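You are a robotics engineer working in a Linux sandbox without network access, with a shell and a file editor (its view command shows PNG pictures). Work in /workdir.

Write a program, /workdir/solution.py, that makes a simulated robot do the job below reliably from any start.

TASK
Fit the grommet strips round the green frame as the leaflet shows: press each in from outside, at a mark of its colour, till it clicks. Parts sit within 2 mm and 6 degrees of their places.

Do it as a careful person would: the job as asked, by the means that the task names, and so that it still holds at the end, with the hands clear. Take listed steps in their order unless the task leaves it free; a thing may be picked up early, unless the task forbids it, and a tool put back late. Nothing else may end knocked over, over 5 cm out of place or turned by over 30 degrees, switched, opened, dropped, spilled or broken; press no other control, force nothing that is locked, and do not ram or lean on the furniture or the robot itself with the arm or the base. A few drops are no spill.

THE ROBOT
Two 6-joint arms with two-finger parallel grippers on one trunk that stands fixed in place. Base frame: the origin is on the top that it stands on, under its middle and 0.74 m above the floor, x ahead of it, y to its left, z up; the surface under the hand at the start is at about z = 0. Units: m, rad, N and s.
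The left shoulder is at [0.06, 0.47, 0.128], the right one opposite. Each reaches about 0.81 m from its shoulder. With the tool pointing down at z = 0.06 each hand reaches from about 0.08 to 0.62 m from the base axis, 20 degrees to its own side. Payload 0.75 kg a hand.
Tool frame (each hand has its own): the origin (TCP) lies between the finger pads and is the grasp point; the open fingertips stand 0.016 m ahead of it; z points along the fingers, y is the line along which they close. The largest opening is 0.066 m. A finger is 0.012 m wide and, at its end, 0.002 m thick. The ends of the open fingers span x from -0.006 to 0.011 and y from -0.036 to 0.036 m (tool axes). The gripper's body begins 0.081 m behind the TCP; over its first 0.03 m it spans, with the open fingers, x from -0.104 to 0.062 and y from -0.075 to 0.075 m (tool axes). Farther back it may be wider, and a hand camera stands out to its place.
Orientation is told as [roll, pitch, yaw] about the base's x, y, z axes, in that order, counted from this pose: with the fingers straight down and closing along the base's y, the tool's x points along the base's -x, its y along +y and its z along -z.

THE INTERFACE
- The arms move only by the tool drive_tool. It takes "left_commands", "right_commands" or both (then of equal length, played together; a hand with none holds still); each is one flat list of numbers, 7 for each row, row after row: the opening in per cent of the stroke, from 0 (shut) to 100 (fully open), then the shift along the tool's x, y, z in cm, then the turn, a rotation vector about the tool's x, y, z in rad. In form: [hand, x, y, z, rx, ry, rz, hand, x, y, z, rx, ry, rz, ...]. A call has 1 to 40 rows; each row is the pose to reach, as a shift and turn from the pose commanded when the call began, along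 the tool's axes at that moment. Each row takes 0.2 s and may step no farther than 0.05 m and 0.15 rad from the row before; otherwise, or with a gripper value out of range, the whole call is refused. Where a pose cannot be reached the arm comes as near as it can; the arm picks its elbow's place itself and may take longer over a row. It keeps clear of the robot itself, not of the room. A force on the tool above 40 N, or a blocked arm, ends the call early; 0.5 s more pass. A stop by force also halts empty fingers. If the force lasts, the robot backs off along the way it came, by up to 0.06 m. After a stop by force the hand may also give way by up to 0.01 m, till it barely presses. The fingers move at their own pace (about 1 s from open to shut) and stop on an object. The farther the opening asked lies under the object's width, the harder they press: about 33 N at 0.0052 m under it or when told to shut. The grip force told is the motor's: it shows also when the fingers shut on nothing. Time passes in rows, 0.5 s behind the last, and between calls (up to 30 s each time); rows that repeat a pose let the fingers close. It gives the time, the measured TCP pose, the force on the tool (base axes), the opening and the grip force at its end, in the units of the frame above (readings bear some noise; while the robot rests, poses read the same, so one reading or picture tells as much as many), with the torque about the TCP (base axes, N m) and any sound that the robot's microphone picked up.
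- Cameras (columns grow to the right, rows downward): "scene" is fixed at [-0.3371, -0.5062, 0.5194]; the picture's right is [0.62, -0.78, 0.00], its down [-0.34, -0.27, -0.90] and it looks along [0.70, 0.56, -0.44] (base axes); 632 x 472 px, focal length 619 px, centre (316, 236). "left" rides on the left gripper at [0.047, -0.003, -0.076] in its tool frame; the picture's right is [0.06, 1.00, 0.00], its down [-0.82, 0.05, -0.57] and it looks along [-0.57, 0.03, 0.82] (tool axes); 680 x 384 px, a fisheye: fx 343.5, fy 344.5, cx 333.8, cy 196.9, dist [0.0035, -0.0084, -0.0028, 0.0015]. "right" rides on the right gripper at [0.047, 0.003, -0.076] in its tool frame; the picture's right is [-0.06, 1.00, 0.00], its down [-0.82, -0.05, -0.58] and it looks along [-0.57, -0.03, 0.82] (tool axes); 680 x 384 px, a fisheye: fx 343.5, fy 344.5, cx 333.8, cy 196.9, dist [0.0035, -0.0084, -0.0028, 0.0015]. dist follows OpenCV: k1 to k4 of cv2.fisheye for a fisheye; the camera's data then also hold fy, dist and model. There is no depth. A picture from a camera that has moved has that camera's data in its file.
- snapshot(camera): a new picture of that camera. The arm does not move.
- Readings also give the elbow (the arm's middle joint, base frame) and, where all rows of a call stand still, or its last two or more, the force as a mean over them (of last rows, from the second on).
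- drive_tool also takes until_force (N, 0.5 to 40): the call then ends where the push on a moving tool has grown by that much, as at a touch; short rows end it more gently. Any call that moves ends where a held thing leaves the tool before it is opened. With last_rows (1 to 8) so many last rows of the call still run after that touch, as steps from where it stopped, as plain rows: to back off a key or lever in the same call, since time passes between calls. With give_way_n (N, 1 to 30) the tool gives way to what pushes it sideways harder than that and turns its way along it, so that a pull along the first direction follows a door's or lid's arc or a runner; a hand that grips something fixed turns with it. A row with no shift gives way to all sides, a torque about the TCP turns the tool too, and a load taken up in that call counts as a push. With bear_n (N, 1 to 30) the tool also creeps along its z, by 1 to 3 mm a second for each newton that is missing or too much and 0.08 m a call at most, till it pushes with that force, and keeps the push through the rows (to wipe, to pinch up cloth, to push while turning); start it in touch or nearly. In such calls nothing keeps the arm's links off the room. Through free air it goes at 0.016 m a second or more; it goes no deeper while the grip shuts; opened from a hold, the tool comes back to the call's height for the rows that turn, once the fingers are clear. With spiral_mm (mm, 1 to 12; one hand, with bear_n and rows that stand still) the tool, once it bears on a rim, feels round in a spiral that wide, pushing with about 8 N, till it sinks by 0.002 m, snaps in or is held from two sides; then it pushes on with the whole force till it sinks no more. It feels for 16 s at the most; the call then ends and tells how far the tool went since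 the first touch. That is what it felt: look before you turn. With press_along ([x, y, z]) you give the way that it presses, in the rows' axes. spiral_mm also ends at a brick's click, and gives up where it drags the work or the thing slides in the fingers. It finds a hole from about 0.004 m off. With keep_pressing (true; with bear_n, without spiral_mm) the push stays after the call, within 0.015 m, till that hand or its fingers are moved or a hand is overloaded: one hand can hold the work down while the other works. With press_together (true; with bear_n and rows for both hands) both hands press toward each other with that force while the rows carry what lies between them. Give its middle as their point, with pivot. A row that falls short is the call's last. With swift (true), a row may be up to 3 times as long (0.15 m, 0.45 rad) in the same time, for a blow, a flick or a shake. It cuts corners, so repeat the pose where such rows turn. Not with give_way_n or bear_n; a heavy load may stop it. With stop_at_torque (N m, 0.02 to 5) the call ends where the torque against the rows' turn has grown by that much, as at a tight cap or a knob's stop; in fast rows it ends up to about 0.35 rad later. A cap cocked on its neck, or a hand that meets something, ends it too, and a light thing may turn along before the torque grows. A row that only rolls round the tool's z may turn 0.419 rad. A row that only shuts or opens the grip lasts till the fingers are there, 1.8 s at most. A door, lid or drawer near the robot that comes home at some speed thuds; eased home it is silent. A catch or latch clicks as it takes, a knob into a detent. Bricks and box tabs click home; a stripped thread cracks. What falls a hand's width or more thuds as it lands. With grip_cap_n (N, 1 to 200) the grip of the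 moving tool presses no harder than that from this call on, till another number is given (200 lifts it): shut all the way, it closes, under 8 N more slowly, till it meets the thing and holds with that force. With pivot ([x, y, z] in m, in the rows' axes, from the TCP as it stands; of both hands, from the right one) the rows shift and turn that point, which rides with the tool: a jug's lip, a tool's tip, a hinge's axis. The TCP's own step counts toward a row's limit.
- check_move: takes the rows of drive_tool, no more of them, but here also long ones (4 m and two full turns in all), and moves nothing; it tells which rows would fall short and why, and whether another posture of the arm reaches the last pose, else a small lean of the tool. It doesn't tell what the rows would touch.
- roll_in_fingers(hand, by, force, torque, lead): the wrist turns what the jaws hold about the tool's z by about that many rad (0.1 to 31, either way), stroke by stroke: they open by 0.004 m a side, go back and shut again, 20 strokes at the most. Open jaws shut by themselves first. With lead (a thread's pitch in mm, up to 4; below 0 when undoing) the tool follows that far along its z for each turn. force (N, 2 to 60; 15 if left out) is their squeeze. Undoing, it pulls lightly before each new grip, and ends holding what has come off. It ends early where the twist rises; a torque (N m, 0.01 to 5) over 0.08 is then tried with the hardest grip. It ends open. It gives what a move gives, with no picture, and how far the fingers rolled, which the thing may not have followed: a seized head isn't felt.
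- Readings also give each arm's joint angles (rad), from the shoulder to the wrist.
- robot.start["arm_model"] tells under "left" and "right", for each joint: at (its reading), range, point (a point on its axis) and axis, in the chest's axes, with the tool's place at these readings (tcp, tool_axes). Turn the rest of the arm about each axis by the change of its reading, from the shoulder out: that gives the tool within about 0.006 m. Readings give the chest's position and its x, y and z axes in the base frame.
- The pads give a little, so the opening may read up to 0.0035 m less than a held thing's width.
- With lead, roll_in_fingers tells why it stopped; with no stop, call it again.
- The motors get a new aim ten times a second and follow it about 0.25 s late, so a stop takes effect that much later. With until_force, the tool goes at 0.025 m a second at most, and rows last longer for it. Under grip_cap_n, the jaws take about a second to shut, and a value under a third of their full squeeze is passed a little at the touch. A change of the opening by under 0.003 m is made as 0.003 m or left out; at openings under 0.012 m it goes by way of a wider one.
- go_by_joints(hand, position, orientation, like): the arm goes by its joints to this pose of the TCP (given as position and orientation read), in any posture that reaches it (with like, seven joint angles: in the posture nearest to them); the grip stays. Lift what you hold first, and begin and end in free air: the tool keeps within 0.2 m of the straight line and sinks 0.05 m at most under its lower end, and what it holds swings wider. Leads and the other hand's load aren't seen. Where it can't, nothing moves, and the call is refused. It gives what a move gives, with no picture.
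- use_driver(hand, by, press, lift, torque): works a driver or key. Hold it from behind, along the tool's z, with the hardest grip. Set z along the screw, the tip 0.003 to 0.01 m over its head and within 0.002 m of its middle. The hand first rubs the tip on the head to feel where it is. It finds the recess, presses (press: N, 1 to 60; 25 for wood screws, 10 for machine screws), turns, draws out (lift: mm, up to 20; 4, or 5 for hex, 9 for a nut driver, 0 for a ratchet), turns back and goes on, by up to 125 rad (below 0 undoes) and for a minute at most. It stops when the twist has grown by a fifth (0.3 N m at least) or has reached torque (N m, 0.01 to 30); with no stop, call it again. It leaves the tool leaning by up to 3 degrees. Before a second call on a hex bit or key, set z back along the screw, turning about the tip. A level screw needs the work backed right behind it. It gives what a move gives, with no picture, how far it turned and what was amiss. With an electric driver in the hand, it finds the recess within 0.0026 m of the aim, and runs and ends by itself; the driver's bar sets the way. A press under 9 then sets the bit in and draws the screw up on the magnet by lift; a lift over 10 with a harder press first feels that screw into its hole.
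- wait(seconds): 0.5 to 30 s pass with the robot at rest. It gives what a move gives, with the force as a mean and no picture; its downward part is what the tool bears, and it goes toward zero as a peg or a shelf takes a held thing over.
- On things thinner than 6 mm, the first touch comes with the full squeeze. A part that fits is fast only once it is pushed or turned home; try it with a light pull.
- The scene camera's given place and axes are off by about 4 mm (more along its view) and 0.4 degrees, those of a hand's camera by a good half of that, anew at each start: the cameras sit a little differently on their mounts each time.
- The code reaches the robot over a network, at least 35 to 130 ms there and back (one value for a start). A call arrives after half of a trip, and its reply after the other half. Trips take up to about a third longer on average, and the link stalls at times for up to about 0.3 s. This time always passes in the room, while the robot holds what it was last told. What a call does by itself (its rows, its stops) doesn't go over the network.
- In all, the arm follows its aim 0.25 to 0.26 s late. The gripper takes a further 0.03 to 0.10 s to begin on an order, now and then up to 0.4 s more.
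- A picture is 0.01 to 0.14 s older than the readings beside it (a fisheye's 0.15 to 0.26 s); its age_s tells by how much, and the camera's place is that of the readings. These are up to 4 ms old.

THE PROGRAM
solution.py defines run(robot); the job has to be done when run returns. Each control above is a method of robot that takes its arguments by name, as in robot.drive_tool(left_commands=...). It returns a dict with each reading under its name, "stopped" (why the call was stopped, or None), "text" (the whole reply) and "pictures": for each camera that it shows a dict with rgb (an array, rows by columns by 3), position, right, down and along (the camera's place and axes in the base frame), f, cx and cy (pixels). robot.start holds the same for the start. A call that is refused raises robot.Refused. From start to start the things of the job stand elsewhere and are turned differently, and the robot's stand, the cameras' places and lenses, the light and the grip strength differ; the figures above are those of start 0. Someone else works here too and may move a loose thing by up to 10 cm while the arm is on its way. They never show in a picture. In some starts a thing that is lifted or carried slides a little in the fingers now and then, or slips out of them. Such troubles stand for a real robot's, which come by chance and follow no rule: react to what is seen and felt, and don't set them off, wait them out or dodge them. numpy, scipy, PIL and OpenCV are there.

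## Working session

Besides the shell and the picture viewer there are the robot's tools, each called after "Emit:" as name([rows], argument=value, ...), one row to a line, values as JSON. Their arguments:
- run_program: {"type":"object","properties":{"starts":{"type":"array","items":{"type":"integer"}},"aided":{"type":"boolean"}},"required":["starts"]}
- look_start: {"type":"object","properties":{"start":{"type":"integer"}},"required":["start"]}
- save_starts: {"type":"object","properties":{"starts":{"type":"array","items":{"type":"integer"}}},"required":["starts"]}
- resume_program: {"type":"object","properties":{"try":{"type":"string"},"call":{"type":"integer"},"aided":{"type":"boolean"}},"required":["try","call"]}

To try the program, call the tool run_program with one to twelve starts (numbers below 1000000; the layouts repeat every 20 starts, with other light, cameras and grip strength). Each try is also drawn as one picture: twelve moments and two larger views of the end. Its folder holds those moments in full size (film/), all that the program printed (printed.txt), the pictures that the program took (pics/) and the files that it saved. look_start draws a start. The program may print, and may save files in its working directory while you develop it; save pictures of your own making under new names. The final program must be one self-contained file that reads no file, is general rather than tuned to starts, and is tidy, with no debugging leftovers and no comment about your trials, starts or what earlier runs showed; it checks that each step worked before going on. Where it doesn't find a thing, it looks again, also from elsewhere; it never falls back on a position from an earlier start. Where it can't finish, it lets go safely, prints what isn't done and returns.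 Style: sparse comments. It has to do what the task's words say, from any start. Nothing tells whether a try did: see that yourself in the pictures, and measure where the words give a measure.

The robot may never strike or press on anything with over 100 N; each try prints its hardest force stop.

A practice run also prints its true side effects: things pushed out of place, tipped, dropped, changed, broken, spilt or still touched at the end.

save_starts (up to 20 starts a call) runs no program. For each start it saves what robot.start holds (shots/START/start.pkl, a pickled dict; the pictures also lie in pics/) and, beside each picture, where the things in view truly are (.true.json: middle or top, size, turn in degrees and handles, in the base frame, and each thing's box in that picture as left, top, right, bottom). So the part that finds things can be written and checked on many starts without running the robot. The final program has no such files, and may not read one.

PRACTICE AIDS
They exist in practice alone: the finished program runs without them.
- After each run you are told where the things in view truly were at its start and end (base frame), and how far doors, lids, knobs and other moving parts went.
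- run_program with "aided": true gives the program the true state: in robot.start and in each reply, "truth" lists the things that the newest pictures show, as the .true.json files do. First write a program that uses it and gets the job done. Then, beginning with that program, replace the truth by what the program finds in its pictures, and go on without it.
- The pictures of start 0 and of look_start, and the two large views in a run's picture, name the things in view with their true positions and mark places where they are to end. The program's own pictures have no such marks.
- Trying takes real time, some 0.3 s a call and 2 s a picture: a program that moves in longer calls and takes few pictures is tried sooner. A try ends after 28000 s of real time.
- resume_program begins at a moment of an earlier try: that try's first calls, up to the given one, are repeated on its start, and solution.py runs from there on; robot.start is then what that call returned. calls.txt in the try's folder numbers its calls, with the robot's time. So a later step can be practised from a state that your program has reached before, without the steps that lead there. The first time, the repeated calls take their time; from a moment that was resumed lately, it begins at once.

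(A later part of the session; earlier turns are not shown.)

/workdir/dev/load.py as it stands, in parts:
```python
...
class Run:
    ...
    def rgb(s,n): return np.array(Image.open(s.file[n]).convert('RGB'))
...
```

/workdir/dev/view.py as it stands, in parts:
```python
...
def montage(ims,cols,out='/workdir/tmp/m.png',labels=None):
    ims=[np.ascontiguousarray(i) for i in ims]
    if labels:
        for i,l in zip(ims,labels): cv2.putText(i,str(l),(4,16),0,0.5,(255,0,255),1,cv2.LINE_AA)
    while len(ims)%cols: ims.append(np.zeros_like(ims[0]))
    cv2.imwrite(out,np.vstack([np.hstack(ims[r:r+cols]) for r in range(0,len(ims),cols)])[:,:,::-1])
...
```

```bash
cd /workdir; cat src/e_job.py
```

```text
# ---------------------------------------------------------------- grips

def hand_points():
    """Points on the fingers (before they open), the gripper's body and the camera."""
    fingers = [(x, side * (2 + 0.45 * h), -h) for h in np.arange(0, 97, 8.0) for side in (1, -1)
               for x in np.linspace(-5 - 0.37 * h, 5 + 0.21 * h, 4)]
    body = [(x, y, z) for x in np.linspace(-107, 59, 12) for y in np.linspace(-75, 75, 11) for z in (-97, -127)]
    camera = [(x, y, z) for x, z in ((35, -95), (55, -80), (75, -105)) for y in (-20, 0, 20)]
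    return np.array(fingers), np.array(body + camera, float)


FINGERS, BODY = hand_points()


def racket_distance(points):
    """Least distance of points, in the frame's axes, from its head, its shaft and the vise."""
    x, y, z = points.T
    return min(RING.distance(points).min() - 5, np.where(y > 120, np.hypot(x, z) - 5, 99).min(),
               np.max([np.abs(x) - 50, np.abs(y - 220) - 40, z - 15], 0).min())


def grip_in_strip(kind, lean):
    """The fingertips on an upright strip's ends, their front edges level with its inner face."""
    R = downward(0, lean)
    z = -3.4 + 2 * TIP_HALF_WIDTH * max(0.0, np.sin(-lean))
    corner = np.array([SHAPE[kind].sag + 0.3 + z * np.tan(FRONT_SLOPE + lean), 0, z])
    return pose(corner + TIP_HALF_WIDTH * R[:, 0], R)


def attitude(strip):
    """Heading of the strip, and how far its pegs point below that."""
    ahead = unit(np.cross(strip[:3, 1], Z))
    return angle_about(Z, X, ahead), np.arctan2(-strip[2, 0], strip[:3, 0] @ ahead)


def both_ways_up(strip):
    return sorted((strip, strip @ pose(R=turned(0, 0, np.pi))), key=lambda T: abs(attitude(T)[1]))


def underside(strip, kind):
    return apply(strip, SHAPE[kind].corners)[:, 2].min()


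def fingertip_corners(tip):
    return apply(tip, np.outer([-1, 1], X) * TIP_HALF_WIDTH)


def grip_on(strip, kind, lean):
    """The hand's pose on a resting strip; the lean is counted from the strip's own upright."""
    pitch = attitude(strip)[1]
    tip = strip @ grip_in_strip(kind, lean if abs(pitch) < 0.7 else 0.0)
    if abs(pitch) >= 0.7:
        tip = pose(apply(strip, X * (SHAPE[kind].sag - THICKNESS / 2)), strip[:3, :3] @ downward(0, lean))
        low = min(fingertip_corners(tip), key=lambda corner: corner[2])
        tip = shifted(tip, tip[:3, 3] - low)
        return shifted(tip, Z * (underside(strip, kind) + 0.5 - fingertip_corners(tip)[:, 2].min()))
    return shifted(tip, Z * max(0.0, underside(strip, kind) + 1.3 - fingertip_corners(tip)[:, 2].min()))


def lean_of(held):
    """The hand's lean against a strip, from the strip's pose in the hand."""
    return np.arctan2(-held[2, 0], -held[2, 2])


def free_depth(held, kind):
    """How near its seat the strip can go before the fingers meet the frame, and if they hold it well."""
    corners = fingertip_corners(inverse(held))
    slope = np.tan(FRONT_SLOPE + np.clip(lean_of(held), -1, 1))
    front = corners[0, 0] + (3.0 - corners[0, 2]) * slope - SHAPE[kind].sag
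    return max(2.3, front), corners[:, 2].min() < 2.0 and -4.0 < front < 4.6


# ---------------------------------------------------------------- the job

class Strip:
    def __init__(self, kind, where):
        self.kind, self.pose = kind, where


class Job:
    LEANS = (-0.15, -0.25, -0.05, 0.05, 0.15, 0.22, 0.29, 0.36, 0.43, 0.5)
    NUDGES = ((0, 0), (0, 0), (0, 0.7), (0, -0.7), (0, 1.4), (0, -1.4), (0.7, 0), (-0.7, 0))

    def __init__(self, robot):
        self.belief = Belief()
        self.left, self.right = self.arms = [Arm(robot, side, self.belief) for side in ("left", "right")]
        self.loose, self.board, self.entered = [], [], []
        self.relay = None

    def use(self, arm):
        for other in self.arms:
            if other is not arm:
                other.park()

    def seat(self, k):
        return self.belief.frame() @ RING.seat(k)

    # Room round the hand.

    def room(self, tip, opening, fingers=True):
        """Distance from the frame, its vise, the leaflet behind it, the robot's stand and the table."""
        spread_out = FINGERS + np.outer(np.sign(FINGERS[:, 1]), Y) * opening / 2
        body = apply(tip, BODY)
        world = np.vstack([body, apply(tip, spread_out)]) if fingers else body
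        local = apply(inverse(self.belief.frame()), world)
        x, y, z = local.T
        return min(racket_distance(local),
                   np.maximum(205 + 0.45 * z - x, -300 - y).min(),
                   np.hypot(world[:, 0], world[:, 1]).min() - 55,
                   body[:, 2].min() - 15)

    def can_descend(self, arm, tip, opening, margin=6):
        heights = np.arange(0, Arm.TRAVEL_HEIGHT - tip[2, 3], 16)
        return (all(self.room(shifted(tip, Z * h), opening) > margin for h in heights)
                and all(arm.solve(shifted(tip, Z * h), 0.1) is not None for h in (0, 100)))

    # Looking.

    def look(self, arm, need_frame=False):
        """Takes a picture and learns from it what it shows of the frame and of a held strip."""
        picture, camera = arm.picture()
        if arm.load:
            self.see_held(arm, picture)
        if not self.see_frame(arm, picture, camera, need_frame) and need_frame:
            raise Trouble("the frame is not seen where it was")
        return picture, camera()

    def see_frame(self, arm, picture, camera, insist):
        def view(state):
            return inverse(camera(state)) @ self.belief.frame(state)

        guess = view(self.belief.state)
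        hidden = np.zeros_like(picture.fingers)
        for kind, k in self.entered:
            picture.draw_strip(hidden, guess @ RING.seat(k) @ pose(-X), kind)
        if arm.load:
            picture.draw_strip(hidden, arm.tip_in_camera @ arm.held, arm.load.kind)
        hidden = cv2.dilate(hidden, np.ones((7, 7))) | picture.fingers
        expected = len(frame_edges(picture, hidden, guess, 2)[0])
        if expected < (10 if insist else 70):
            return False
        slope = self.belief.slope(view)
        for slack in (0, 4) if insist else (0,):
            self.belief.loosen_frame(slack)
            prior = slope @ self.belief.covariance @ slope.T
            vague = expected > 60 and np.trace(prior[:3, :3]) > 9
            fit = Fit(picture, guess, prior, lambda T, reach: frame_edges(picture, hidden, T, reach),
                      (7, 5, 3, 2, 2) if vague else (5, 3, 2),
                      pull_to_green(picture, guess, prior) if vague else np.zeros(6))
            if fit.count > min(0.6 * expected, 50) and fit.share > 0.65 and fit.change @ np.linalg.solve(prior, fit.change) < 40:
                self.belief.absorb(view, slope, fit)
                return True
        return False

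    def see_held(self, arm, picture):
        kind, guess = arm.load.kind, arm.tip_in_camera @ arm.gripped
        fit = Fit(picture, guess, spread(1.0, 0.5, 1.0, 0.015, 0.04, 0.015),
                  lambda T, reach: strip_edges(picture, kind, True, T, reach), (4, 3, 2, 2))
        if fit.share < 0.7:
            seeds = [guess @ pose(R=turned(0, pitch)) for pitch in np.arange(-0.6, 0.61, 0.15)]
            fits = strip_fits(picture, kind, seeds, 22, lambda T: spread(1.5, 0.5, 1.5, 0.015, 0.08, 0.015), True)
            slid = max(fits, key=lambda r: r[0] + 0.35 * r[1].share)[1]
            if slid.share > fit.share + 0.15:
                fit, arm.gripped = slid, inverse(arm.tip_in_camera) @ slid.pose
        if fit.share < 0.4:
            raise Trouble("the strip is not seen between the fingers")
        arm.held = inverse(arm.tip_in_camera) @ fit.pose

    def see_strips(self, picture, camera, kinds):
        to_frame, found = inverse(self.belief.frame()), []
        for kind in kinds:
            for place in strip_blobs(picture, camera, kind):
                sight = camera[:3, 3] + np.outer(np.linspace(0, 1, 60), place - camera[:3, 3])
                if racket_distance(apply(to_frame, sight)) > 3:
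                    where = resting_strip(picture, camera, kind, place, np.arange(24) * np.pi / 12, 5)
                    found += [] if where is None else [Strip(kind, where)]
        return found

    def note(self, strips):
        for strip in strips:
            self.loose = [other for other in self.loose if other.kind != strip.kind
                          or np.linalg.norm((other.pose - strip.pose)[:2, 3]) > 16] + [strip]

    def view_from(self, arm, x, y, z, yaw):
        self.use(arm)
        arm.travel(pose([x, y, z], downward(yaw)))

    def find_frame(self):
        views = [(self.left, 320, 110, 0), (self.left, 260, 200, -0.5), (self.right, 320, -90, 0.8),
                 (self.left, 400, 200, -0.5), (self.right, 340, -250, 0)]
        for arm, x, y, yaw in views:
            self.view_from(arm, x, y, 235, yaw)
            picture, camera = arm.picture()
            frame = search_frame(picture, camera())
            if frame is not None:
                self.belief.place_frame(frame)
                if self.see_frame(arm, picture, camera, True):
                    return
        raise Trouble("the frame was not found")

    def learn_arm(self, arm, places):
        """Looks at the frame from over these places, so that the arm's errors become known."""
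        self.use(arm)
        seen = 0
        for k, height in places:
            seat = self.seat(k)
            arm.travel(seat @ pose([-10, 0, height], downward(0, -0.15)))
            picture, camera = arm.picture()
            seen += self.see_frame(arm, picture, camera, False)
        if seen < 2 or not arm.knows_fingertips:
            raise Trouble(f"the {arm.side} camera does not make out the frame and the fingers")

    def survey(self, kinds, enough):
        """Looks the table over, view by view, until enough strips are known."""
        views = [(self.right, 250, -230, 0), (self.right, 370, -230, 0), (self.right, 190, -90, 0.3),
                 (self.right, 350, -70, 0.3), (self.left, 290, 110, -0.3), (self.left, 390, 130, -0.3),
                 (self.left, 170, 120, -0.3), (self.right, 330, -380, 0), (self.right, 470, -300, 0),
                 (self.right, 190, -250, -0.5), (self.left, 330, 230, -1.6), (self.right, 300, -90, 1.6)]
        for arm, x, y, yaw in views:
            self.view_from(arm, x, y, 150, yaw)
            self.note(self.see_strips(*self.look(arm), kinds))
            if sum(strip.kind in kinds for strip in self.loose) >= enough:
                return

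    # Planning.

    def insertion_fits(self, arm, held, k, spare):
        poses = [self.seat(k) @ pose([x, 0, z]) @ inverse(held) for x, z in ((-26, 26), (-26, 0), (0, 0))]
        return all(arm.solve(T, spare) is not None and self.room(T, 0, False) > 0 for T in poses)

    def ways_to_insert(self, kind, k):
        """Arms and leans that serve this place, the best first."""
        ways = [(abs(lean + 0.15) + 0.35 * (arm is self.left), arm, lean) for arm in self.arms for lean in self.LEANS
                if self.insertion_fits(arm, inverse(grip_in_strip(kind, lean)), k, 0.12)]
        if not ways:
            raise Trouble("no arm reaches the place")
        return [way[1:] for way in sorted(ways, key=lambda way: way[0])]

    def plan_grip(self, strip, ways):
        """An arm and a lean to take the strip with: one of the ways if it can be, else any."""
        opening = 2 * HALF_LENGTH[strip.kind] + 14
        turns = [T for T in both_ways_up(strip.pose) if abs(attitude(T)[1]) < 2.1]
        others = [(arm, T, lean - attitude(T)[1]) for arm in self.arms[::-1] for T in turns
                  for lean in np.arange(-0.75, 0.56, 0.1)]
        direct = [(arm, turns[0], lean) for arm, lean in ways if abs(lean + attitude(turns[0])[1]) < 0.7]
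        for margin in (6, 1):
            for arm, T, lean in direct + sorted(others, key=lambda other: abs(other[2] + 0.15)):
                tip = grip_on(T, strip.kind, lean)
                if arm.solve(tip) is not None and self.can_descend(arm, tip, opening, margin):
                    return arm, T, lean
        return None

    def plan_relay(self, arm, ways):
        """A pose on the bare table where this arm can leave its strip and the inserting arm take it."""
        kind = arm.load.kind
        opening = 2 * HALF_LENGTH[kind] + 14
        pitch = np.clip(lean_of(arm.held), -0.75, 0.5) - lean_of(arm.held)
        spots = np.array([(x, y, 0.0) for x in range(110, 470, 15) for y in range(-140, 120, 15)])
        local = apply(inverse(self.belief.frame()), spots)
        taken = np.array(self.board + [strip.pose[:3, 3] for strip in self.loose])
        free = np.min([np.hypot(local[:, 0], local[:, 1]) - 120, np.hypot(*spots.T[:2]) - 110,
                       np.linalg.norm(spots[:, None] - taken, axis=2).min(1) - 35, 100 - local[:, 0]]
                      + [(575 - np.linalg.norm(spots - a.chain.shoulder * [1, 1, 0], axis=1)) * 2
                         for a in self.arms], 0)
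        choices = [(spot, yaw) for spot in spots[np.argsort(-free)[:25]]
                   for yaw in sorted(np.arange(-np.pi, np.pi, np.pi / 6), key=abs)]
        for margin in (14, 6):
            for taker, lean in ways[:3]:
                for spot, yaw in choices:
                    down = pose(spot, turned(yaw, pitch))
                    down = shifted(down, -Z * underside(down, kind))
                    upright = pose(spot + Z * HALF_HEIGHT, turned(yaw))
                    if (self.can_descend(taker, grip_on(upright, kind, lean), opening, margin)
                            and self.can_descend(arm, down @ inverse(arm.held), opening, margin)):
                        self.relay = spot, yaw
                        return down, upright
        raise Trouble("there is no free spot to put the strip down")

    def plan_pinch(self, k):
        ways = [(abs(lean) + 0.2 * arm.parked, arm, downward(yaw, lean)) for arm in self.arms
                for yaw in (np.pi / 2, -np.pi / 2) for lean in np.arange(-0.5, 0.51, 0.1)]
        for _, arm, R in sorted(ways, key=lambda way: way[0]):
            poses = [self.seat(k) @ pose([2.2, 0, z], R) for z in (-3, 26)]
            if all(arm.solve(T, 0.08) is not None and self.room(T, 0, False) > 0 for T in poses):
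                return arm, R
        raise Trouble("no arm reaches over the strip")

    # Handling.

    def spot_again(self, arm, strip):
        """The strip's pose from a new picture, or None if it does not lie about as expected."""
        headings = attitude(strip.pose)[0] + np.array([-0.15, 0, 0.15])
        return resting_strip(*self.look(arm), strip.kind, strip.pose[:3, 3], headings, 30)

    def search_round(self, arm, kind, place):
        """Looks down on the table round a place where a strip has gone missing."""
        for yaw, back in ((0, 0), (0, 70), (0, -70), (1.5, 0), (-1.5, 0)):
            heading = yaw + angle_about(Z, X, place - arm.chain.shoulder)
            self.view_from(arm, *(place - turned(heading) @ X * (20 + back))[:2], 135, heading)
            known = [strip.pose[:2, 3] for strip in self.loose if strip.kind == kind]
            found = [strip for strip in self.see_strips(*self.look(arm), [kind])
                     if all(np.linalg.norm(strip.pose[:2, 3] - other) > 16 for other in known)]
            self.note(found)
            if found:
                return

    def pick(self, strip, ways):
        """Takes the strip by its ends, unless it turns out to lie otherwise than planned."""
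        plan = self.plan_grip(strip, ways)
        if plan is None:
            raise Trouble("the strip lies where no hand can take it")
        arm, strip.pose, lean = plan
        self.use(arm)
        length = 2 * HALF_LENGTH[strip.kind]

        def grip(up):
            return shifted(grip_on(strip.pose, strip.kind, lean), Z * up)

        arm.opening = length + 14
        arm.travel(grip(30))
        approach = Approach(arm, grip(15), grip(0))
        approach.come(grip(18))
        planned = strip.pose
        for _ in range(3):
            where = self.spot_again(arm, strip)
            if where is None:
                self.loose.remove(strip)
                return self.search_round(arm, strip.kind, strip.pose[:3, 3])
            strip.pose = where
            if np.linalg.norm(to_vector(inverse(planned) @ where) / [14, 14, 14, 0.25, 0.25, 0.25]) > 1:
                return
            near = approach.miss(grip(15)) < 5
            approach.settle(grip(15), 1.0)
            if near:
                break
        if approach.advance(grip(0)) > 1.2:
            approach.insist(grip(0))
        arm.grip(0)
        if abs(arm.width() - length + 1) > 2.5:
            arm.grip(length + 14)
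            raise Trouble("the fingers did not close on the strip's ends")
        self.loose.remove(strip)
        held = inverse(arm.tip()) @ strip.pose
        arm.load = strip
        arm.held = arm.gripped = pose(held[:3, 3] * [1, 0, 1], downward(0, lean_of(held)).T)
        arm.lift(strip.pose[2, 3] + 25)
        self.look(arm)

    def put_down(self, arm, ways):
        strip = arm.load
        down, upright = self.plan_relay(arm, ways)
        arm.travel(shifted(down @ inverse(arm.held), Z * 28))
        self.look(arm)
        tip = down @ inverse(arm.held)
        approach = Approach(arm, shifted(tip, Z * 12), tip)
        approach.come(shifted(tip, Z * 18))
        approach.advance(shifted(tip, Z * -2.5))
        arm.load, strip.pose = None, upright
        self.note([strip])
        arm.grip(2 * HALF_LENGTH[strip.kind] + 14)
        arm.lift(40)

    def fetch(self, kind, k):
        """Gets a strip into a hand, held so that it can go in at the place; gives that arm."""
        ways = self.ways_to_insert(kind, k)
        for _ in range(10):
            arm = next((arm for arm in self.arms if arm.load), None)
            if arm is None:
                if not any(strip.kind == kind for strip in self.loose):
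                    self.survey([kind], 1)
                strips = [strip for strip in self.loose if strip.kind == kind]
                if not strips:
                    raise Trouble(f"no loose {COLOUR[kind]} strip was found")
                self.pick(strips[-1], ways)
            elif arm.load.kind == kind and free_depth(arm.held, kind)[1] and self.insertion_fits(arm, arm.held, k, 0.04):
                return arm
            else:
                self.put_down(arm, ways)
        raise Trouble("the strip could not be taken in a good grip")

    def insert(self, arm, k):
        """Slides the pegs into their holes and lets go."""
        kind = arm.load.kind

        def hand(x, y=0.0, z=0.0):
            return self.seat(k) @ pose([x, y, z]) @ inverse(arm.held)

        arm.travel(hand(-26, 0, 26))
        self.look(arm, True)
        arm.follow([arm.reach(hand(-26))])
        approach = Approach(arm, hand(-13), hand(-2))
        approach.come(hand(-18))
        for nudge in self.NUDGES:
            for _ in range(4):
                aimed = hand(-13, *nudge)
                approach.come(aimed)
                self.look(arm, True)
                if not free_depth(arm.held, kind)[1]:
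                    raise Trouble("the strip has slid in the fingers")
                pegs = apply(arm.held, SHAPE[kind].tips)
                if approach.miss(hand(-13, *nudge), pegs) < 1.0 and approach.miss(aimed, pegs) < 1.2:
                    break
            if self.push_in(approach, hand(0.8 - free_depth(arm.held, kind)[0], *nudge), k):
                arm.load = None
                self.entered.append((kind, k))
                arm.grip(2 * HALF_LENGTH[kind] + 8)
                here, out = arm.tip(), -self.seat(k)[:3, 0]
                arm.follow([arm.near(shifted(here, out * a + Z * b)) for a, b in ((6, 3), (12, 22))], step=8.0)
                return
            approach.come(hand(-16))
        raise Trouble("the pegs did not find their holes")

    def push_in(self, approach, goal, k):
        """Pushes, and harder while the pegs go on; tells whether they went in up to their catch."""
        trim = approach.trim
        left = approach.advance(goal)
        for stuck in (7.0, 4.5, 3.0):
            if not 1.3 < left < stuck:
                break
            left = approach.insist(goal)
        approach.trim = trim
        self.belief.loosen_frame(0.4)
        there = inverse(self.seat(k)) @ approach.arm.tip() @ approach.arm.held
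        return left < 2.0 and np.abs(there[1:3, 3]).max() < 2.5

    def press_home(self, kind, k):
        """Squeezes the strip against the frame from outside until it clicks."""
        arm, R = self.plan_pinch(k)
        self.use(arm)

        def hand(z):
            return self.seat(k) @ pose([2.2, 0, z], R)

        arm.travel(hand(26), FRAME_HEIGHT + 28 if np.linalg.norm((arm.tip() - hand(0))[:2, 3]) < 40 else Arm.TRAVEL_HEIGHT)
        arm.grip(32)
        arm.clicked = False
        for height in (-1.0, 2.5, -3.5, 1.0):
            approach = Approach(arm, hand(14), hand(height))
            approach.come(hand(16))
            self.look(arm, True)
            approach.settle(hand(14), 1.0)
            if approach.advance(hand(height)) > 1.5:
                approach.insist(hand(height))
            arm.grip(0)
            width = arm.width()
            arm.grip(32)
            self.belief.loosen_frame(0.7)
            arm.lift(FRAME_HEIGHT + 24)
            if arm.clicked:
                return
            if width < 9:
                self.entered.remove((kind, k))
                raise Trouble("the strip is not in its holes")
        raise Trouble("the strip did not click")

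    def recover(self):
        """Brings the hands clear, and finds out what has become of a strip that was held."""
        for arm in self.arms:
            here = arm.tip()
            if here[2, 3] < FRAME_HEIGHT + 15 and RING.distance(apply(inverse(self.belief.frame()), here[None, :3, 3]))[0] < 25:
                if arm.load:
                    arm.follow([arm.near(shifted(here, -(here @ arm.held)[:3, 0] * 16))], step=6.0)
                else:
                    arm.grip(max(arm.opening, 32))
            if arm.load:
                arm.grip(0)
                if abs(arm.width() - 2 * HALF_LENGTH[arm.load.kind] + 1) > 2.5:
                    kind, arm.load = arm.load.kind, None
                    arm.grip(STROKE)
                    self.search_round(arm, kind, here[:3, 3])
            arm.lift(Arm.TRAVEL_HEIGHT)

    def fit_strip(self, kind, k):
        for _ in range(7):
            try:
                if (kind, k) not in self.entered:
                    self.insert(self.fetch(kind, k), k)
                self.press_home(kind, k)
                return True
            except Trouble as trouble:
                print(f"{COLOUR[kind]} strip at hole {k}: {trouble}")
                try:
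                    self.recover()
                except Trouble as trouble:
                    print(trouble)
        return False

    def prepare(self):
        self.find_frame()
        self.learn_arm(self.left, ((-17.5, 110), (-23, 60), (-4, 60), (12.5, 60)))
        self.learn_arm(self.right, ((-29, 110), (35, 60), (-23, 60)))
        self.survey(list(COLOUR), len(RING.mark_arcs))
        self.board = [strip.pose[:3, 3] for strip in self.loose]


def run(robot):
    job = Job(robot)
    job.prepare()
    for kind, k in PLACES:
        if not job.fit_strip(kind, k):
            print(f"Not done: the {COLOUR[kind]} strip at hole {k}.")
    for arm in job.arms:
        arm.park()
```

```bash
cd /workdir; cat src/z_debug.py; ls dev; cat dev/t34.py dev/t35.py; cat dev/view.py
```

```text
# ======== debug hooks (not part of the final file)
import pickle, time, traceback, functools, copy
np.set_printoptions(precision=2, suppress=True, linewidth=200)
LOG = []; TRACE = []; NCALL = [0]; CLOCK = [0.0]; DEPTH = [0]; STATES = {}
def deg(v): return np.r_[v[:3], np.degrees(v[3:])]
def T_(*a): TRACE.append('%4d %6.1f %s' % (NCALL[0], CLOCK[0], ' ' * DEPTH[0] + ' '.join(('%.2f' % x if isinstance(x, float) else str(x)) for x in a)))
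class Proxy:
    def __init__(s, r): s.r = r; s.start = r.start; s.Refused = r.Refused
    def __getattr__(s, name):
        def call(**kw):
            o = getattr(s.r, name)(**kw); NCALL[0] += 1; CLOCK[0] = o.get('t', CLOCK[0])
            e = {k: v for k, v in o.items() if k != 'pictures'}
            e['pictures'] = {c: {k: v for k, v in p.items() if k != 'rgb'} for c, p in (o.get('pictures') or {}).items()}
            LOG.append(('call', NCALL[0], name, kw, e))
            if o.get('truth'):
                tr = o['truth']; TRUE['last'] = tr['things'] if isinstance(tr, dict) and 'things' in tr else tr if isinstance(tr, list) else [t for v in tr.values() for t in (v['things'] if isinstance(v, dict) else v)]
                for t in TRUE['last']:
                    if t['name'] == 'frame jig': TRUE['jig'] = t
            for l in o['text'].split('\n'):
                if 'out of reach' in l or l.startswith(('heard', 'stopped')) or 'short' in l: T_('!!', l[:230])
            return o
        return call
def hook(cls, name, before=None, after=None):
    f = getattr(cls, name)
    @functools.wraps(f)
    def g(*a, **k):
        if before: before(*a, **k)
        DEPTH[0] += 1
        try: r = f(*a, **k)
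        except Trouble as t:
            if not hasattr(t, 'told'): t.told = 1; T_('TROUBLE', name, str(t)[:150])
            raise
        finally: DEPTH[0] -= 1
        if after: after(r, *a, **k)
        return r
    setattr(cls, name, g)
FITS = []
hook(Fit, '__init__', after=lambda r, s, p, g, prior, *a: (setattr(s, 'm2', s.change @ np.linalg.solve(prior, s.change)), FITS.append(s), FITS.__delitem__(slice(0, -9))))
def after_frame(r, s, arm, pic, camera, insist):
    f = FITS[-1] if FITS and FITS[-1] is not getattr(s, '_f', None) else None
    if f is None: return
    if r or insist: T_('frame', arm.side[0], r, deg(f.change), f.count, f.share, 'm2 %.0f' % f.m2)
    LOG.append(('frame', NCALL[0], arm.side, r, f.pose, f.information, arm.last_looked, arm.tip_in_camera, s.belief.state.copy(), f.count, f.share, s._pre))
def before_frame(s, arm, pic, camera, insist):
    s._f = FITS[-1] if FITS else None
    view = lambda st: inverse(camera(st)) @ s.belief.frame(st); sl = s.belief.slope(view) if insist else None
    s._pre = (view(s.belief.state), sl if sl is None else sl @ s.belief.covariance @ sl.T, list(s.entered), arm.load and (arm.load.kind, arm.held), arm.width())
hook(Job, 'see_frame', before=before_frame, after=after_frame)
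hook(Job, 'spot_again', after=lambda r, s, arm, st: (T_('spot', r is not None and deg(to_vector(inverse(st.pose) @ r)), FITS[-1].share), LOG.append(('spot', NCALL[0], arm.side, st.kind, st.pose, r, arm.tip() @ inverse(arm.tip_in_camera), arm.tip_in_camera))))
def after_held(r, s, arm, pic):
    G = inverse(arm.held); T_('held', G[:3, 3], 'lean', float(lean_of(arm.held)), 'd', deg(to_vector(inverse(s._h) @ arm.held)), FITS[-1].count, FITS[-1].share)
    LOG.append(('held', NCALL[0], arm.side, arm.load.kind, arm.tip_in_camera @ s._h, arm.tip_in_camera @ arm.held, arm.tip_in_camera))
hook(Job, 'see_held', before=lambda s, arm, pic: setattr(s, '_h', arm.held), after=after_held)
def desc(st): a = attitude(both_ways_up(st.pose)[0]); return '%s%s %.0f/%.0f' % (COLOUR[st.kind][0], np.round(st.pose[:3, 3]).astype(int), *np.degrees(a))
def after_strips(r, s, pic, cam, kinds, near=None):
    T_('strips', len(r), *[desc(x) for x in r]); LOG.append(('strips', NCALL[0], cam, kinds, near, [(x.kind, x.pose) for x in r]))
hook(Job, 'see_strips', after=after_strips)
hook(Approach, 'come', after=lambda r, s, g: (T_('come', (s.arm.tip() - g)[:3, 3] @ np.c_[s.way, np.cross(Z, s.way), Z] if abs(s.way[2]) < .5 else (s.arm.tip() - g)[:3, 3], 'trim', np.round(s.trim * 1000).astype(int)),
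     LOG.append(('come', NCALL[0], s.arm.side, s.arm.chain.inverse(s.arm.aim), s.arm.joints(), s.sides, s.run, s.arm.chain.moments(s.arm.joints()), s.passes))))
hook(Approach, 'advance', after=lambda r, s, g: T_('advance', (s.arm.tip() - g)[:3, 3] @ np.c_[s.way, np.cross(Z, s.way), Z] if abs(s.way[2]) < .5 else (s.arm.tip() - g)[:3, 3], 'F', np.array(s.arm.reply[s.arm.side + '_force'])))
hook(Arm, 'grip', after=lambda r, s, o: T_('grip', s.side[0], float(o), '->', float(s.width())))
hook(Job, 'plan_grip', after=lambda r, s, st, w: T_('plan_grip', desc(st), r and (r[0].side, round(float(r[2]), 2))))
hook(Job, 'ways_to_insert', after=lambda r, s, kind, k: T_('ways', [(a.side[0], l) for a, l in r[:4]]))
hook(Job, 'plan_relay', after=lambda r, s, a, w: T_('relay', s.relay[0], float(np.degrees(s.relay[1]))))
hook(Job, 'plan_pinch', after=lambda r, s, k: T_('pinch', r[0].side, r[1][:, 2]))
for n in ('pick', 'put_down', 'press_home', 'recover', 'search_round', 'survey', 'learn_arm', 'find_frame'):
    hook(Job, n, before=functools.partial(lambda n, *a: T_(n.upper()), n))
K_ = [None]; TRUE = {}
def true_rel(arm, k):
    if 'jig' not in TRUE: return ''
    j = TRUE['jig']; F = pose([*(np.array(j['centre'][:2]) * 1000), 85], turned(np.radians(j['yaw'] + 90))) @ pose([0, -210.5, 0]); S = F @ RING.seat(k)
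    c = [(apply(inverse(S), np.array(t['centre']) * 1000), t) for t in TRUE['last'] if 'grommet' in t['name']]
    if not c: return ''
    p, t = min(c, key=lambda c: np.linalg.norm(c[0]))
    return 'TRUE %s yaw %.0f tilt %s' % (np.round(p - [3.0, 0, 0], 1), (t['yaw'] + 90 - np.degrees(angle_about(Z, X, S[:3, 0])) + 90) % 180 - 90, t['tilt'])
def rel(s, arm, cam):
    if arm.load and K_[0] is not None:
        E = inverse(s.seat(K_[0])) @ cam @ arm.tip_in_camera @ arm.held
        if abs(E[2, 3]) < 8 and abs(E[0, 3]) < 30:
            tips = apply(E, SHAPE[arm.load.kind].tips).mean(0) - SHAPE[arm.load.kind].tips.mean(0)
            T_('REL tips', tips, deg(to_vector(E))[3:], true_rel(arm, K_[0])); LOG.append(('rel', NCALL[0], arm.side, arm.load.kind, K_[0], tips, E))
hook(Job, 'look', after=lambda r, s, arm, *a: rel(s, arm, r[1]))
hook(Job, 'insert', before=lambda s, arm, k: (T_('INSERT', arm.side, k), K_.__setitem__(0, k)), after=lambda *a: K_.__setitem__(0, None))
JOB = [None]
def look_after_push(r, s, g):
    if abs(s.way[2]) < .5 and s.arm.load and CHECK_PUSH:
        job = JOB[0]; keep = job.belief.state.copy(), job.belief.covariance.copy(), s.arm.held, s.arm.last_looked
        job.belief.loosen_frame(.4); see = job.see_held; job.see_held = lambda *a: None
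        try: job.look(s.arm)
        except Trouble: pass
        del job.see_held; job.belief.state, job.belief.covariance, s.arm.held, s.arm.last_looked = keep
hook(Approach, 'advance', after=look_after_push)
def save_state(s, kind, k):
    T_('=====', COLOUR[kind], k, 'frame', s.belief.state[34:] * [1, 1, 57.3]); DEPTH[0] = 0
hook(Job, 'fit_strip', before=save_state, after=lambda r, s, kind, k: T_('DONE' if r else 'FAILED', k))
hook(Job, '__init__', after=lambda r, s, robot: JOB.__setitem__(0, s))
_run = run
def run(robot):
    t0 = time.time(); c0 = time.process_time()
    try: _run(Proxy(robot))
    except BaseException: print(traceback.format_exc()[-900:])
    finally:
        st = dict(robot.start); st['pictures'] = {c: {k: v for k, v in p.items() if k != 'rgb'} for c, p in st['pictures'].items()}
        pickle.dump((st, LOG), open('log.pkl', 'wb')); open('trace.txt', 'w').write('\n'.join(TRACE) + '\n')
        print('calls', NCALL[0], 'sim', CLOCK[0], 'real %.0f cpu %.0f' % (time.time() - t0, time.process_time() - c0), 'done', sum(' DONE' in l for l in TRACE), 'troubles', sum('TROUBLE' in l for l in TRACE))
CHECK_PUSH = True
ba.py
ba2.py
build.sh
ed.py
geo.py
kin.py
lib0.py
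lib1.py
lib2.py
load.py
mk.sh
old_solution.py
pinch_t.py
pre012.py
sba.py
state.py
t1.py
t10.py
t11.py
t12.py
t13.py
t14.py
t2.py
t20.py
t21.py
t22.py
t23.py
t3.py
t30.py
t31.py
t32.py
t33.py
t34.py
t35.py
t4.py
t5.py
t6.py
t7.py
t8.py
t9.py
view.py
from load import *
r=Run(sys.argv[1]); ims=[]
for n in map(int,sys.argv[2:]):
    e=r.of('frame',n)[0]; guess,prior,entered,load_,w=e[11]; tip=e[7]; p=r.pic(n); p.mask_fingers(tip,w)
    hidden=np.zeros_like(p.fingers)
    for kind,k in entered: p.draw_strip(hidden,guess@RING.seat(k)@pose(-X),kind)
    if load_: p.draw_strip(hidden,tip@load_[1],load_[0])
    hidden=cv2.dilate(hidden,np.ones((7,7)))|p.fingers
    fit=Fit(p,guess,prior,lambda T,reach:frame_edges(p,hidden,T,reach),(5,3,2)); print(n,fit.count,round(fit.share,2),deg(fit.change))
    ims.append(dots(p,fit.pose,frame_edges(p,hidden,fit.pose,2),4,(255,130,425,235),.7))
montage(ims,2,labels=sys.argv[2:])
from load import *
r=Run(sys.argv[1]); ims=[]
for n in map(int,sys.argv[2:]):
    _,_,side,kind,g,T,tip=r.of('held',n)[0]; p=r.pic(n)
    im=dots(p,T,strip_edges(p,kind,True,T,2),5,None,.7)
    for u in p.project(T,SHAPE[kind].roots-X*THICKNESS): cv2.circle(im,tuple(((u+.5)*5).astype(int)),2,(0,255,0),-1)
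    ims.append(im[125*5:200*5,270*5:405*5])
montage(ims,2,labels=sys.argv[2:])
import pickle,cv2,numpy as np,sys
def shots(run): return {e[2]:e for e in pickle.load(open(f'/workdir/runs/{run}/log.pkl','rb')) if e[0]=='shot'}
def montage(ims,cols,out='/workdir/tmp/m.png',labels=None):
    ims=[np.ascontiguousarray(i) for i in ims]
    if labels:
        for i,l in zip(ims,labels): cv2.putText(i,str(l),(4,16),0,0.5,(255,0,255),1,cv2.LINE_AA)
    while len(ims)%cols: ims.append(np.zeros_like(ims[0]))
    cv2.imwrite(out,np.vstack([np.hstack(ims[r:r+cols]) for r in range(0,len(ims),cols)])[:,:,::-1])
def plot(series,w=420,h=280,title=''):
    im=np.full((h,w,3),255,np.uint8); X=np.concatenate([s[0] for s in series]); Y=np.concatenate([s[1] for s in series])
    x0,x1,y0,y1=X.min(),X.max()+1e-9,Y.min(),Y.max()+1e-9
    f=lambda x,y:(int((40+(x-x0)/(x1-x0)*(w-50))*16),int((h-20-(y-y0)/(y1-y0)*(h-40))*16))
    if y0<0<y1: cv2.line(im,f(x0,0),f(x1,0),(200,200,200),1,cv2.LINE_AA,4)
    if x0<0<x1: cv2.line(im,f(0,y0),f(0,y1),(200,200,200),1,cv2.LINE_AA,4)
    for s,c in zip(series,[(0,0,220),(220,0,0),(0,150,0),(200,120,0),(150,0,150),(0,0,0)]):
        pts=[f(x,y) for x,y in zip(s[0],s[1])]
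        for p in pts: cv2.circle(im,p,28,c,-1,cv2.LINE_AA,4)
        if len(s)>2:
            for a,b in zip(pts,pts[1:]): cv2.line(im,a,b,c,1,cv2.LINE_AA,4)
    for t,p in (('%.3g'%y1,(0,22)),('%.3g'%y0,(0,h-20)),('%.3g'%x0,(35,h-4)),('%.3g'%x1,(w-45,h-4)),(title,(w//2-40,12))): cv2.putText(im,t,p,0,.4,(0,0,0),1,cv2.LINE_AA)
    return im
def zoom(e,box=(230,100,440,240),z=2.2,gam=.7): return cv2.resize((255*(e[3]['rgb'][box[1]:box[3],box[0]:box[2]]/255.)**gam).astype(np.uint8),None,fx=z,fy=z,interpolation=cv2.INTER_CUBIC)
```

View /workdir/start0/pics/000_scene.png

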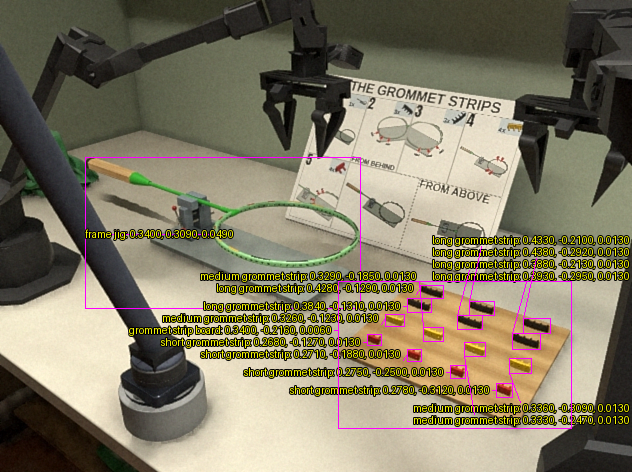

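```bash
cd /workdir; ls runs/028_start0 runs/028_start0/film; head -120 runs/028_start0/trace.txt; python3 -c "
import json;d=json.load(open('/workdir/shots/0/pics/000_scene.true.json'));print(json.dumps(d)[:2500])"
```

```text
runs/028_start0:
calls.txt
film
film.png
log.pkl
pics
printed.txt
solution.py
trace.txt

runs/028_start0/film:
00_0s.png
01_43s.png
02_82s.png
03_130s.png
04_185s.png
05_260s.png
06_361s.png
07_516s.png
08_709s.png
09_830s.png
10_972s.png
11_1119s.png
   0    0.0 FIND_FRAME
   3    5.0  frame l True [-1.29 -1.23 -1.07  1.63 -0.45 -1.95] 105 0.97 m2 1
   3    5.0 LEARN_ARM
   5    8.4  frame l True [ 4.01  2.11  2.6   0.55 -0.73  1.73] 143 0.91 m2 4
   7   11.4  frame l True [-1.34 -0.34  1.62 -0.09 -0.37 -0.12] 119 0.97 m2 4
   9   17.0  frame l True [-1.35 -0.86 -1.27  0.19 -0.15  0.16] 112 0.91 m2 3
  11   21.6  frame l True [ 0.48  1.16 -1.2   0.23 -0.27 -0.09] 114 0.93 m2 2
  11   21.6 LEARN_ARM
  14   32.9  frame r True [ 1.95  0.38 -1.   -0.95 -0.23 -1.28] 137 0.96 m2 4
  16   37.1  frame r True [-0.78  1.13  1.31 -0.08 -0.16 -0.04] 116 0.92 m2 2
  18   42.9  frame r True [ 0.12 -0.02 -0.91 -0.12  0.21 -0.06] 112 0.92 m2 1
  18   42.9 SURVEY
  20   47.5  strips 13 r[ 270 -128   11] 4/0 r[ 273 -191   11] 3/-0 r[ 277 -253   10] 2/-0 r[ 281 -316    9] 3/0 y[ 332 -187   10] 3/0 y[ 335 -250   11] 3/0 y[ 339 -312   10] 4/0 b[ 386 -132   10] 4/-0 b[ 391 -215   10] 3/-0 b[ 396 -298    9] 3/0 b[ 432 -130   10] 3/0 b[ 435 -213   11] 4/0 b[ 442 -295    9] 3/0
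  22   51.8  strips 6 y[ 339 -314   11] 2/23 b[ 385 -134   10] 3/0 b[ 390 -217   11] 3/0 b[ 394 -299   10] 3/0 b[ 435 -214   11] 3/0 b[ 440 -297   10] 3/0
  24   56.8   frame r True [-2.31  1.05 -0.06  0.09  0.17  0.04] 82 0.95 m2 2
  24   56.8  strips 8 r[ 283 -318   10] 3/0 r[ 280 -255    9] 2/0 r[ 276 -192    9] 4/-0 r[ 273 -129    9] 4/0 y[ 341 -314   10] 1/0 y[ 332 -126   10] 3/0 b[ 390 -135   10] 3/-0 b[ 436 -133    9] 2/0
  24   56.8 ===== black 23 frame [347.99  95.63  -0.31]
  24   56.8  ways [('l', 0.22), ('l', 0.29), ('l', 0.36), ('l', 0.43)]
  24   56.8  PICK
  24   56.8   plan_grip b[ 436 -133    9] 2/0 ('right', -0.15)
  26   65.5   come [ 0.99 -1.77 -3.15] trim [ 1 -8  2  6 -2 -4]
  27   65.5   spot [-6.    0.36  3.39  0.3  -0.28  1.04] 0.28
  28   68.7   come [ 0.92 -0.17  0.08] trim [ 3 -8  2  5  0 -2]
  29   68.7   spot [ 0.01  0.04 -0.14  0.13  0.32  0.08] 0.54
  30   70.6    advance [ 0.16 -0.34 -0.37] F [0.9 0.3 2.7]
  31   72.8   grip r 0.00 -> 34.80
  33   74.2    held [-4.03  0.04 -3.63] lean -0.14 d [ 0.48 -0.06 -0.14  0.18 -0.75 -0.17] 66 0.92
  33   74.2  PUT_DOWN
  33   74.2   relay [185. -35.   0.] -60.00
  35   81.7    held [-3.88  0.02 -3.76] lean -0.14 d [-0.13  0.02  0.12 -0.03  0.22 -0.03] 72 1.00
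  36   84.4   come [ 3.77 -2.72 -5.99] trim [  2 -16   4  16  -6  -3]
  37   86.0    advance [ 1.77 -0.2   3.06] F [0.8 1.  7.8]
  38   88.4   grip r 49.84 -> 49.80
  39   89.8  PICK
  39   89.8   plan_grip b[185 -35   5] -60/-0 ('left', 0.22)
  42  106.3   come [ 2.61  1.48 -5.03] trim [  1 -10   1  11   0   0]
  43  106.3   spot [ 2.19  2.27  2.15 -0.2  -0.09 -0.59] 1.00
  44  110.4   come [-0.83 -0.37  0.39] trim [ -1 -11   4  12  -2  -1]
  45  112.0    advance [-0.84 -0.88  0.9 ] F [ 0.4 -1.1  2.9]
  46  113.8   grip l 0.00 -> 34.80
  48  115.2    held [-5.43  0.04 -2.  ] lean 0.22 d [ 0.14 -0.02 -0.19 -0.12 -0.46  0.19] 91 1.00
  48  115.2  INSERT left 23
  51  124.7    held [-5.62 -0.01 -1.1 ] lean 0.24 d [ 0.17  0.05 -0.82  0.1  -0.83  0.01] 89 0.95
  51  124.7    frame l True [ 1.4  -0.42 -0.29 -0.09 -0.18 -0.07] 25 0.76 m2 1
  53  127.9   come [ 0.21 -0.27 -2.51] trim [ 1 -6  4 -3 -4  0]
  54  130.5   come [-0.93 -0.84  0.25] trim [ 3 -7  6 -4 -5  4]
  55  130.5    held [-5.63 -0.02 -1.18] lean 0.23 d [0.02 0.02 0.04 0.01 0.37 0.02] 87 0.96
  55  130.5    frame l True [-0.02  0.04 -0.02 -0.   -0.   -0.05] 23 0.88 m2 0
  55  130.5   REL tips [-14.88  -0.41   0.35] [ 0.    0.44 -0.07] TRUE [-14.2   0.6   0. ] yaw -0 tilt 89
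  56  132.3    advance [-2.05 -0.33  0.92] F [ 11.7 -11.3  -3.7]
  57  132.3   REL tips [-4.38 -0.17  0.54] [0.21 0.63 0.01] TRUE [-3.7  0.1  0. ] yaw -0 tilt 89
  58  133.4    advance [-2.07 -0.34  1.03] F [ 8.1 -6.6 -4.4]
  59  133.4   REL tips [-4.4  -0.3   0.58] [0.16 0.71 0.05] TRUE [-3.7  0.1  0. ] yaw -0 tilt 89
  60  134.5    advance [-1.94 -0.43  1.01] F [ 11.1 -10.   -6. ]
  61  134.5   REL tips [-4.31 -0.29  0.67] [0.14 0.71 0.06] TRUE [-2.8  0.4  0. ] yaw -0 tilt 89
  62  135.6    advance [4.97 5.73 1.18] F [ 5.4 -6.3 -6.9]
  63  135.6   REL tips [3.09 5.86 1.1 ] [ 0.04 -0.21 -0.65] TRUE [-5.3 -0.9  0. ] yaw 1 tilt 88
  64  138.9   come [-0.07 -0.21  0.3 ] trim [ 3 -5  4 -5 -3  4]
  65  141.8   come [ 0.95  0.59 -0.58] trim [ 3 -5  3 -5 -3  3]
  66  141.8    held [-5.61  0.   -1.23] lean 0.22 d [ 0.   -0.02 -0.01 -0.15  0.72  0.01] 85 0.94
  66  141.8    frame l False [0. 0. 0. 0. 0. 0.] 0 0.00 m2 0
  66  141.8    TROUBLE look the frame is not seen where it was
  66  141.8  RECOVER
  68  145.5   grip l 0.00 -> 34.80
  69  147.3  ways [('l', 0.22), ('l', 0.29), ('l', 0.36), ('l', 0.43)]
  69  147.3  INSERT left 23
  71  149.4    held [-5.54 -0.02 -1.35] lean 0.23 d [-0.08  0.01  0.17  0.21 -0.52 -0.1 ] 90 0.99
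  71  149.4    frame l False [-3.82 -1.74  0.06 -0.01  0.01  0.02] 10 0.29 m2 1
  71  149.4    TROUBLE look the frame is not seen where it was
  71  149.4  RECOVER
  72  151.2   grip l 0.00 -> 34.80
  73  152.4  ways [('l', 0.22), ('l', 0.29), ('l', 0.36), ('l', 0.43)]
  73  152.4  INSERT left 23
  75  154.4    held [-5.57 -0.02 -1.24] lean 0.23 d [ 0.03 -0.   -0.12 -0.07  0.1  -0.  ] 87 0.96
  75  154.4    frame l False [-4.02 -1.34  0.05 -0.01  0.01  0.02] 9 0.25 m2 0
  75  154.4    TROUBLE look the frame is not seen where it was
  75  154.4  RECOVER
  76  156.2   grip l 0.00 -> 34.80
  77  157.4  ways [('l', 0.22), ('l', 0.29), ('l', 0.36), ('l', 0.43)]
  77  157.4  INSERT left 23
  79  159.5    held [-5.57 -0.02 -1.25] lean 0.23 d [-0.   -0.    0.01  0.01  0.01  0.01] 87 0.96
  79  159.5    frame l False [-4.22 -1.93  0.05 -0.01  0.01 -0.09] 10 0.29 m2 0
  79  159.5    TROUBLE look the frame is not seen where it was
  79  159.5  RECOVER
  80  161.3   grip l 0.00 -> 34.80
  81  162.5  ways [('l', 0.22), ('l', 0.29), ('l', 0.36), ('l', 0.43)]
  81  162.5  INSERT left 23
  83  164.7    held [-5.57 -0.02 -1.23] lean 0.23 d [ 0.    0.   -0.02  0.02 -0.01 -0.01] 88 0.97
  83  164.7    frame l False [-3.79 -2.    0.03 -0.01  0.01 -0.01] 9 0.26 m2 0
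  83  164.7    TROUBLE look the frame is not seen where it was
  83  164.7  RECOVER
  84  166.5   grip l 0.00 -> 34.80
  85  167.7  ways [('l', 0.22), ('l', 0.29), ('l', 0.36), ('l', 0.43)]
  85  167.7  INSERT left 23
  87  169.8    held [-5.54 -0.04 -1.33] lean 0.23 d [-0.03  0.01  0.11  0.03 -0.04 -0.02] 89 0.98
  87  169.8    frame l False [-2.99 -1.61  0.01 -0.    0.    0.03] 10 0.29 m2 0
  87  169.8    TROUBLE look the frame is not seen where it was
  87  169.8  RECOVER
  88  171.5   grip l 0.00 -> 34.80
  89  172.8  ways [('l', 0.22), ('l', 0.29), ('l', 0.36), ('l', 0.43)]
  89  172.8  INSERT left 23
  91  175.0    held [-5.56 -0.02 -1.26] lean 0.23 d [ 0.02 -0.01 -0.08 -0.07  0.01  0.01] 87 0.96
  91  175.0    frame l False [-3.98 -1.86  0.02 -0.    0.01  0.03] 10 0.28 m2 0
  91  175.0    TROUBLE look the frame is not seen where it was
  91  175.0  RECOVER
  92  176.7   grip l 0.00 -> 34.80
  93  177.9 FAILED 23
  93  177.9 ===== black -35 frame [348.29  95.42  -0.32]
  93  177.9  ways [('r', -0.15), ('r', -0.05), ('r', -0.25), ('r', 0.05)]
  93  177.9  INSERT left -35
  96  189.8    held [-5.41 -0.07 -2.06] lean 0.22 d [-0.13  0.04  0.73  0.03  0.7  -0.13] 90 1.00
  96  189.8    frame l False [ 8.63 -2.47  0.05 -0.01 -0.02  0.24] 8 0.24 m2 1
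  96  189.8    TROUBLE look the frame is not seen where it was
  96  189.8  RECOVER
  97  191.6   grip l 0.00 -> 34.80
  98  192.8  ways [('r', -0.15), ('r', -0.05), ('r', -0.25), ('r', 0.05)]
  98  192.8  INSERT left -35
 100  195.1    held [-5.47 -0.07 -1.84] lean 0.21 d [ 0.06  0.01 -0.23 -0.14  0.11  0.04] 88 0.98
 100  195.1    frame l False [10.91 -3.63  0.   -0.   -0.02  0.27] 5 0.17 m2 1
 100  195.1    TROUBLE look the frame is not seen where it was
{"time_s": 0.0, "things": [{"name": "frame jig", "centre": [0.34, 0.309, 0.049], "size": [0.668, 0.217, 0.097], "yaw": -90.0, "tilt": 0, "foot_top_z": [0.0, 0.097], "box": [85, 157, 360, 308]}, {"name": "short grommet strip", "centre": [0.278, -0.312, 0.013], "size": [0.017, 0.01, 0.014], "yaw": -87.0, "tilt": 90, "foot_top_z": [0.008, 0.018], "box": [496, 383, 512, 397]}, {"name": "short grommet strip", "centre": [0.275, -0.25, 0.013], "size": [0.017, 0.01, 0.014], "yaw": -87.0, "tilt": 90, "foot_top_z": [0.008, 0.018], "box": [450, 365, 465, 378]}, {"name": "medium grommet strip", "centre": [0.336, -0.309, 0.013], "size": [0.027, 0.01, 0.014], "yaw": -87.0, "tilt": 90, "foot_top_z": [0.008, 0.018], "box": [509, 358, 531, 373]}, {"name": "medium grommet strip", "centre": [0.333, -0.247, 0.013], "size": [0.027, 0.01, 0.014], "yaw": -87.0, "tilt": 90, "foot_top_z": [0.008, 0.018], "box": [464, 342, 485, 356]}, {"name": "long grommet strip", "centre": [0.393, -0.295, 0.013], "size": [0.036, 0.01, 0.014], "yaw": -87.0, "tilt": 90, "foot_top_z": [0.008, 0.018], "box": [512, 333, 540, 349]}, {"name": "long grommet strip", "centre": [0.388, -0.213, 0.013], "size": [0.036, 0.01, 0.014], "yaw": -87.0, "tilt": 90, "foot_top_z": [0.008, 0.018], "box": [457, 315, 482, 329]}, {"name": "long grommet strip", "centre": [0.384, -0.131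, 0.013], "size": [0.036, 0.01, 0.014], "yaw": -87.0, "tilt": 90, "foot_top_z": [0.008, 0.018], "box": [407, 298, 431, 312]}, {"name": "long grommet strip", "centre": [0.438, -0.292, 0.013], "size": [0.036, 0.01, 0.014], "yaw": -87.0, "tilt": 90, "foot_top_z": [0.008, 0.018], "box": [523, 318, 550, 333]}, {"name": "long grommet strip", "centre": [0.433, -0.21, 0.013], "size": [0.036, 0.01, 0.014], "yaw": -87.0, "tilt": 90, "foot_top_z": [0.008, 0.018], "box": [469, 301, 494, 315]}, {"name": "long grommet strip", "centre": [0.428, -0.129, 0.013], "size": [0.036, 0.01, 0.014], "yaw": -87.0, "tilt": 90, "foot_top_z": [0.008, 0.018], "box": [420, 285, 443, 298]}, {"name": "medium grommet strip", "centre": [0.329, -0.185, 0.013], "size": [0.027, 0.01, 0.014], "yaw": -87.0, "tilt": 90, "foot_top_z": [0.008, 0.018], "box": [423, 327, 443, 341]}, {"name": "medium grommet strip", "centre": [0.326, -0.123, 0.013], "size": [0.027, 0.01, 0.014], "yaw": -87.0, "tilt": 90, "foot_top_z": [0.008, 0.018], "box": [385, 314, 404, 326]}, {"name": "short grommet strip", "centre": [0.271, -0.188, 0.013], "size": [0.017, 0.01, 0.014], "yaw": -87.0, "tilt": 90, "foo
```

```bash
cd /workdir/dev; cat > t40.py <<'EOF'
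from load import *
r=Run(sys.argv[1]); ims=[]
for n in map(int,sys.argv[2:]):
    ims.append((255*(r.rgb(n)/255)**.8).astype(np.uint8))
montage(ims,2,labels=sys.argv[2:])
EOF
python3 t40.py 028 51 55 243 247 293 297
```

```text
(no output)
```

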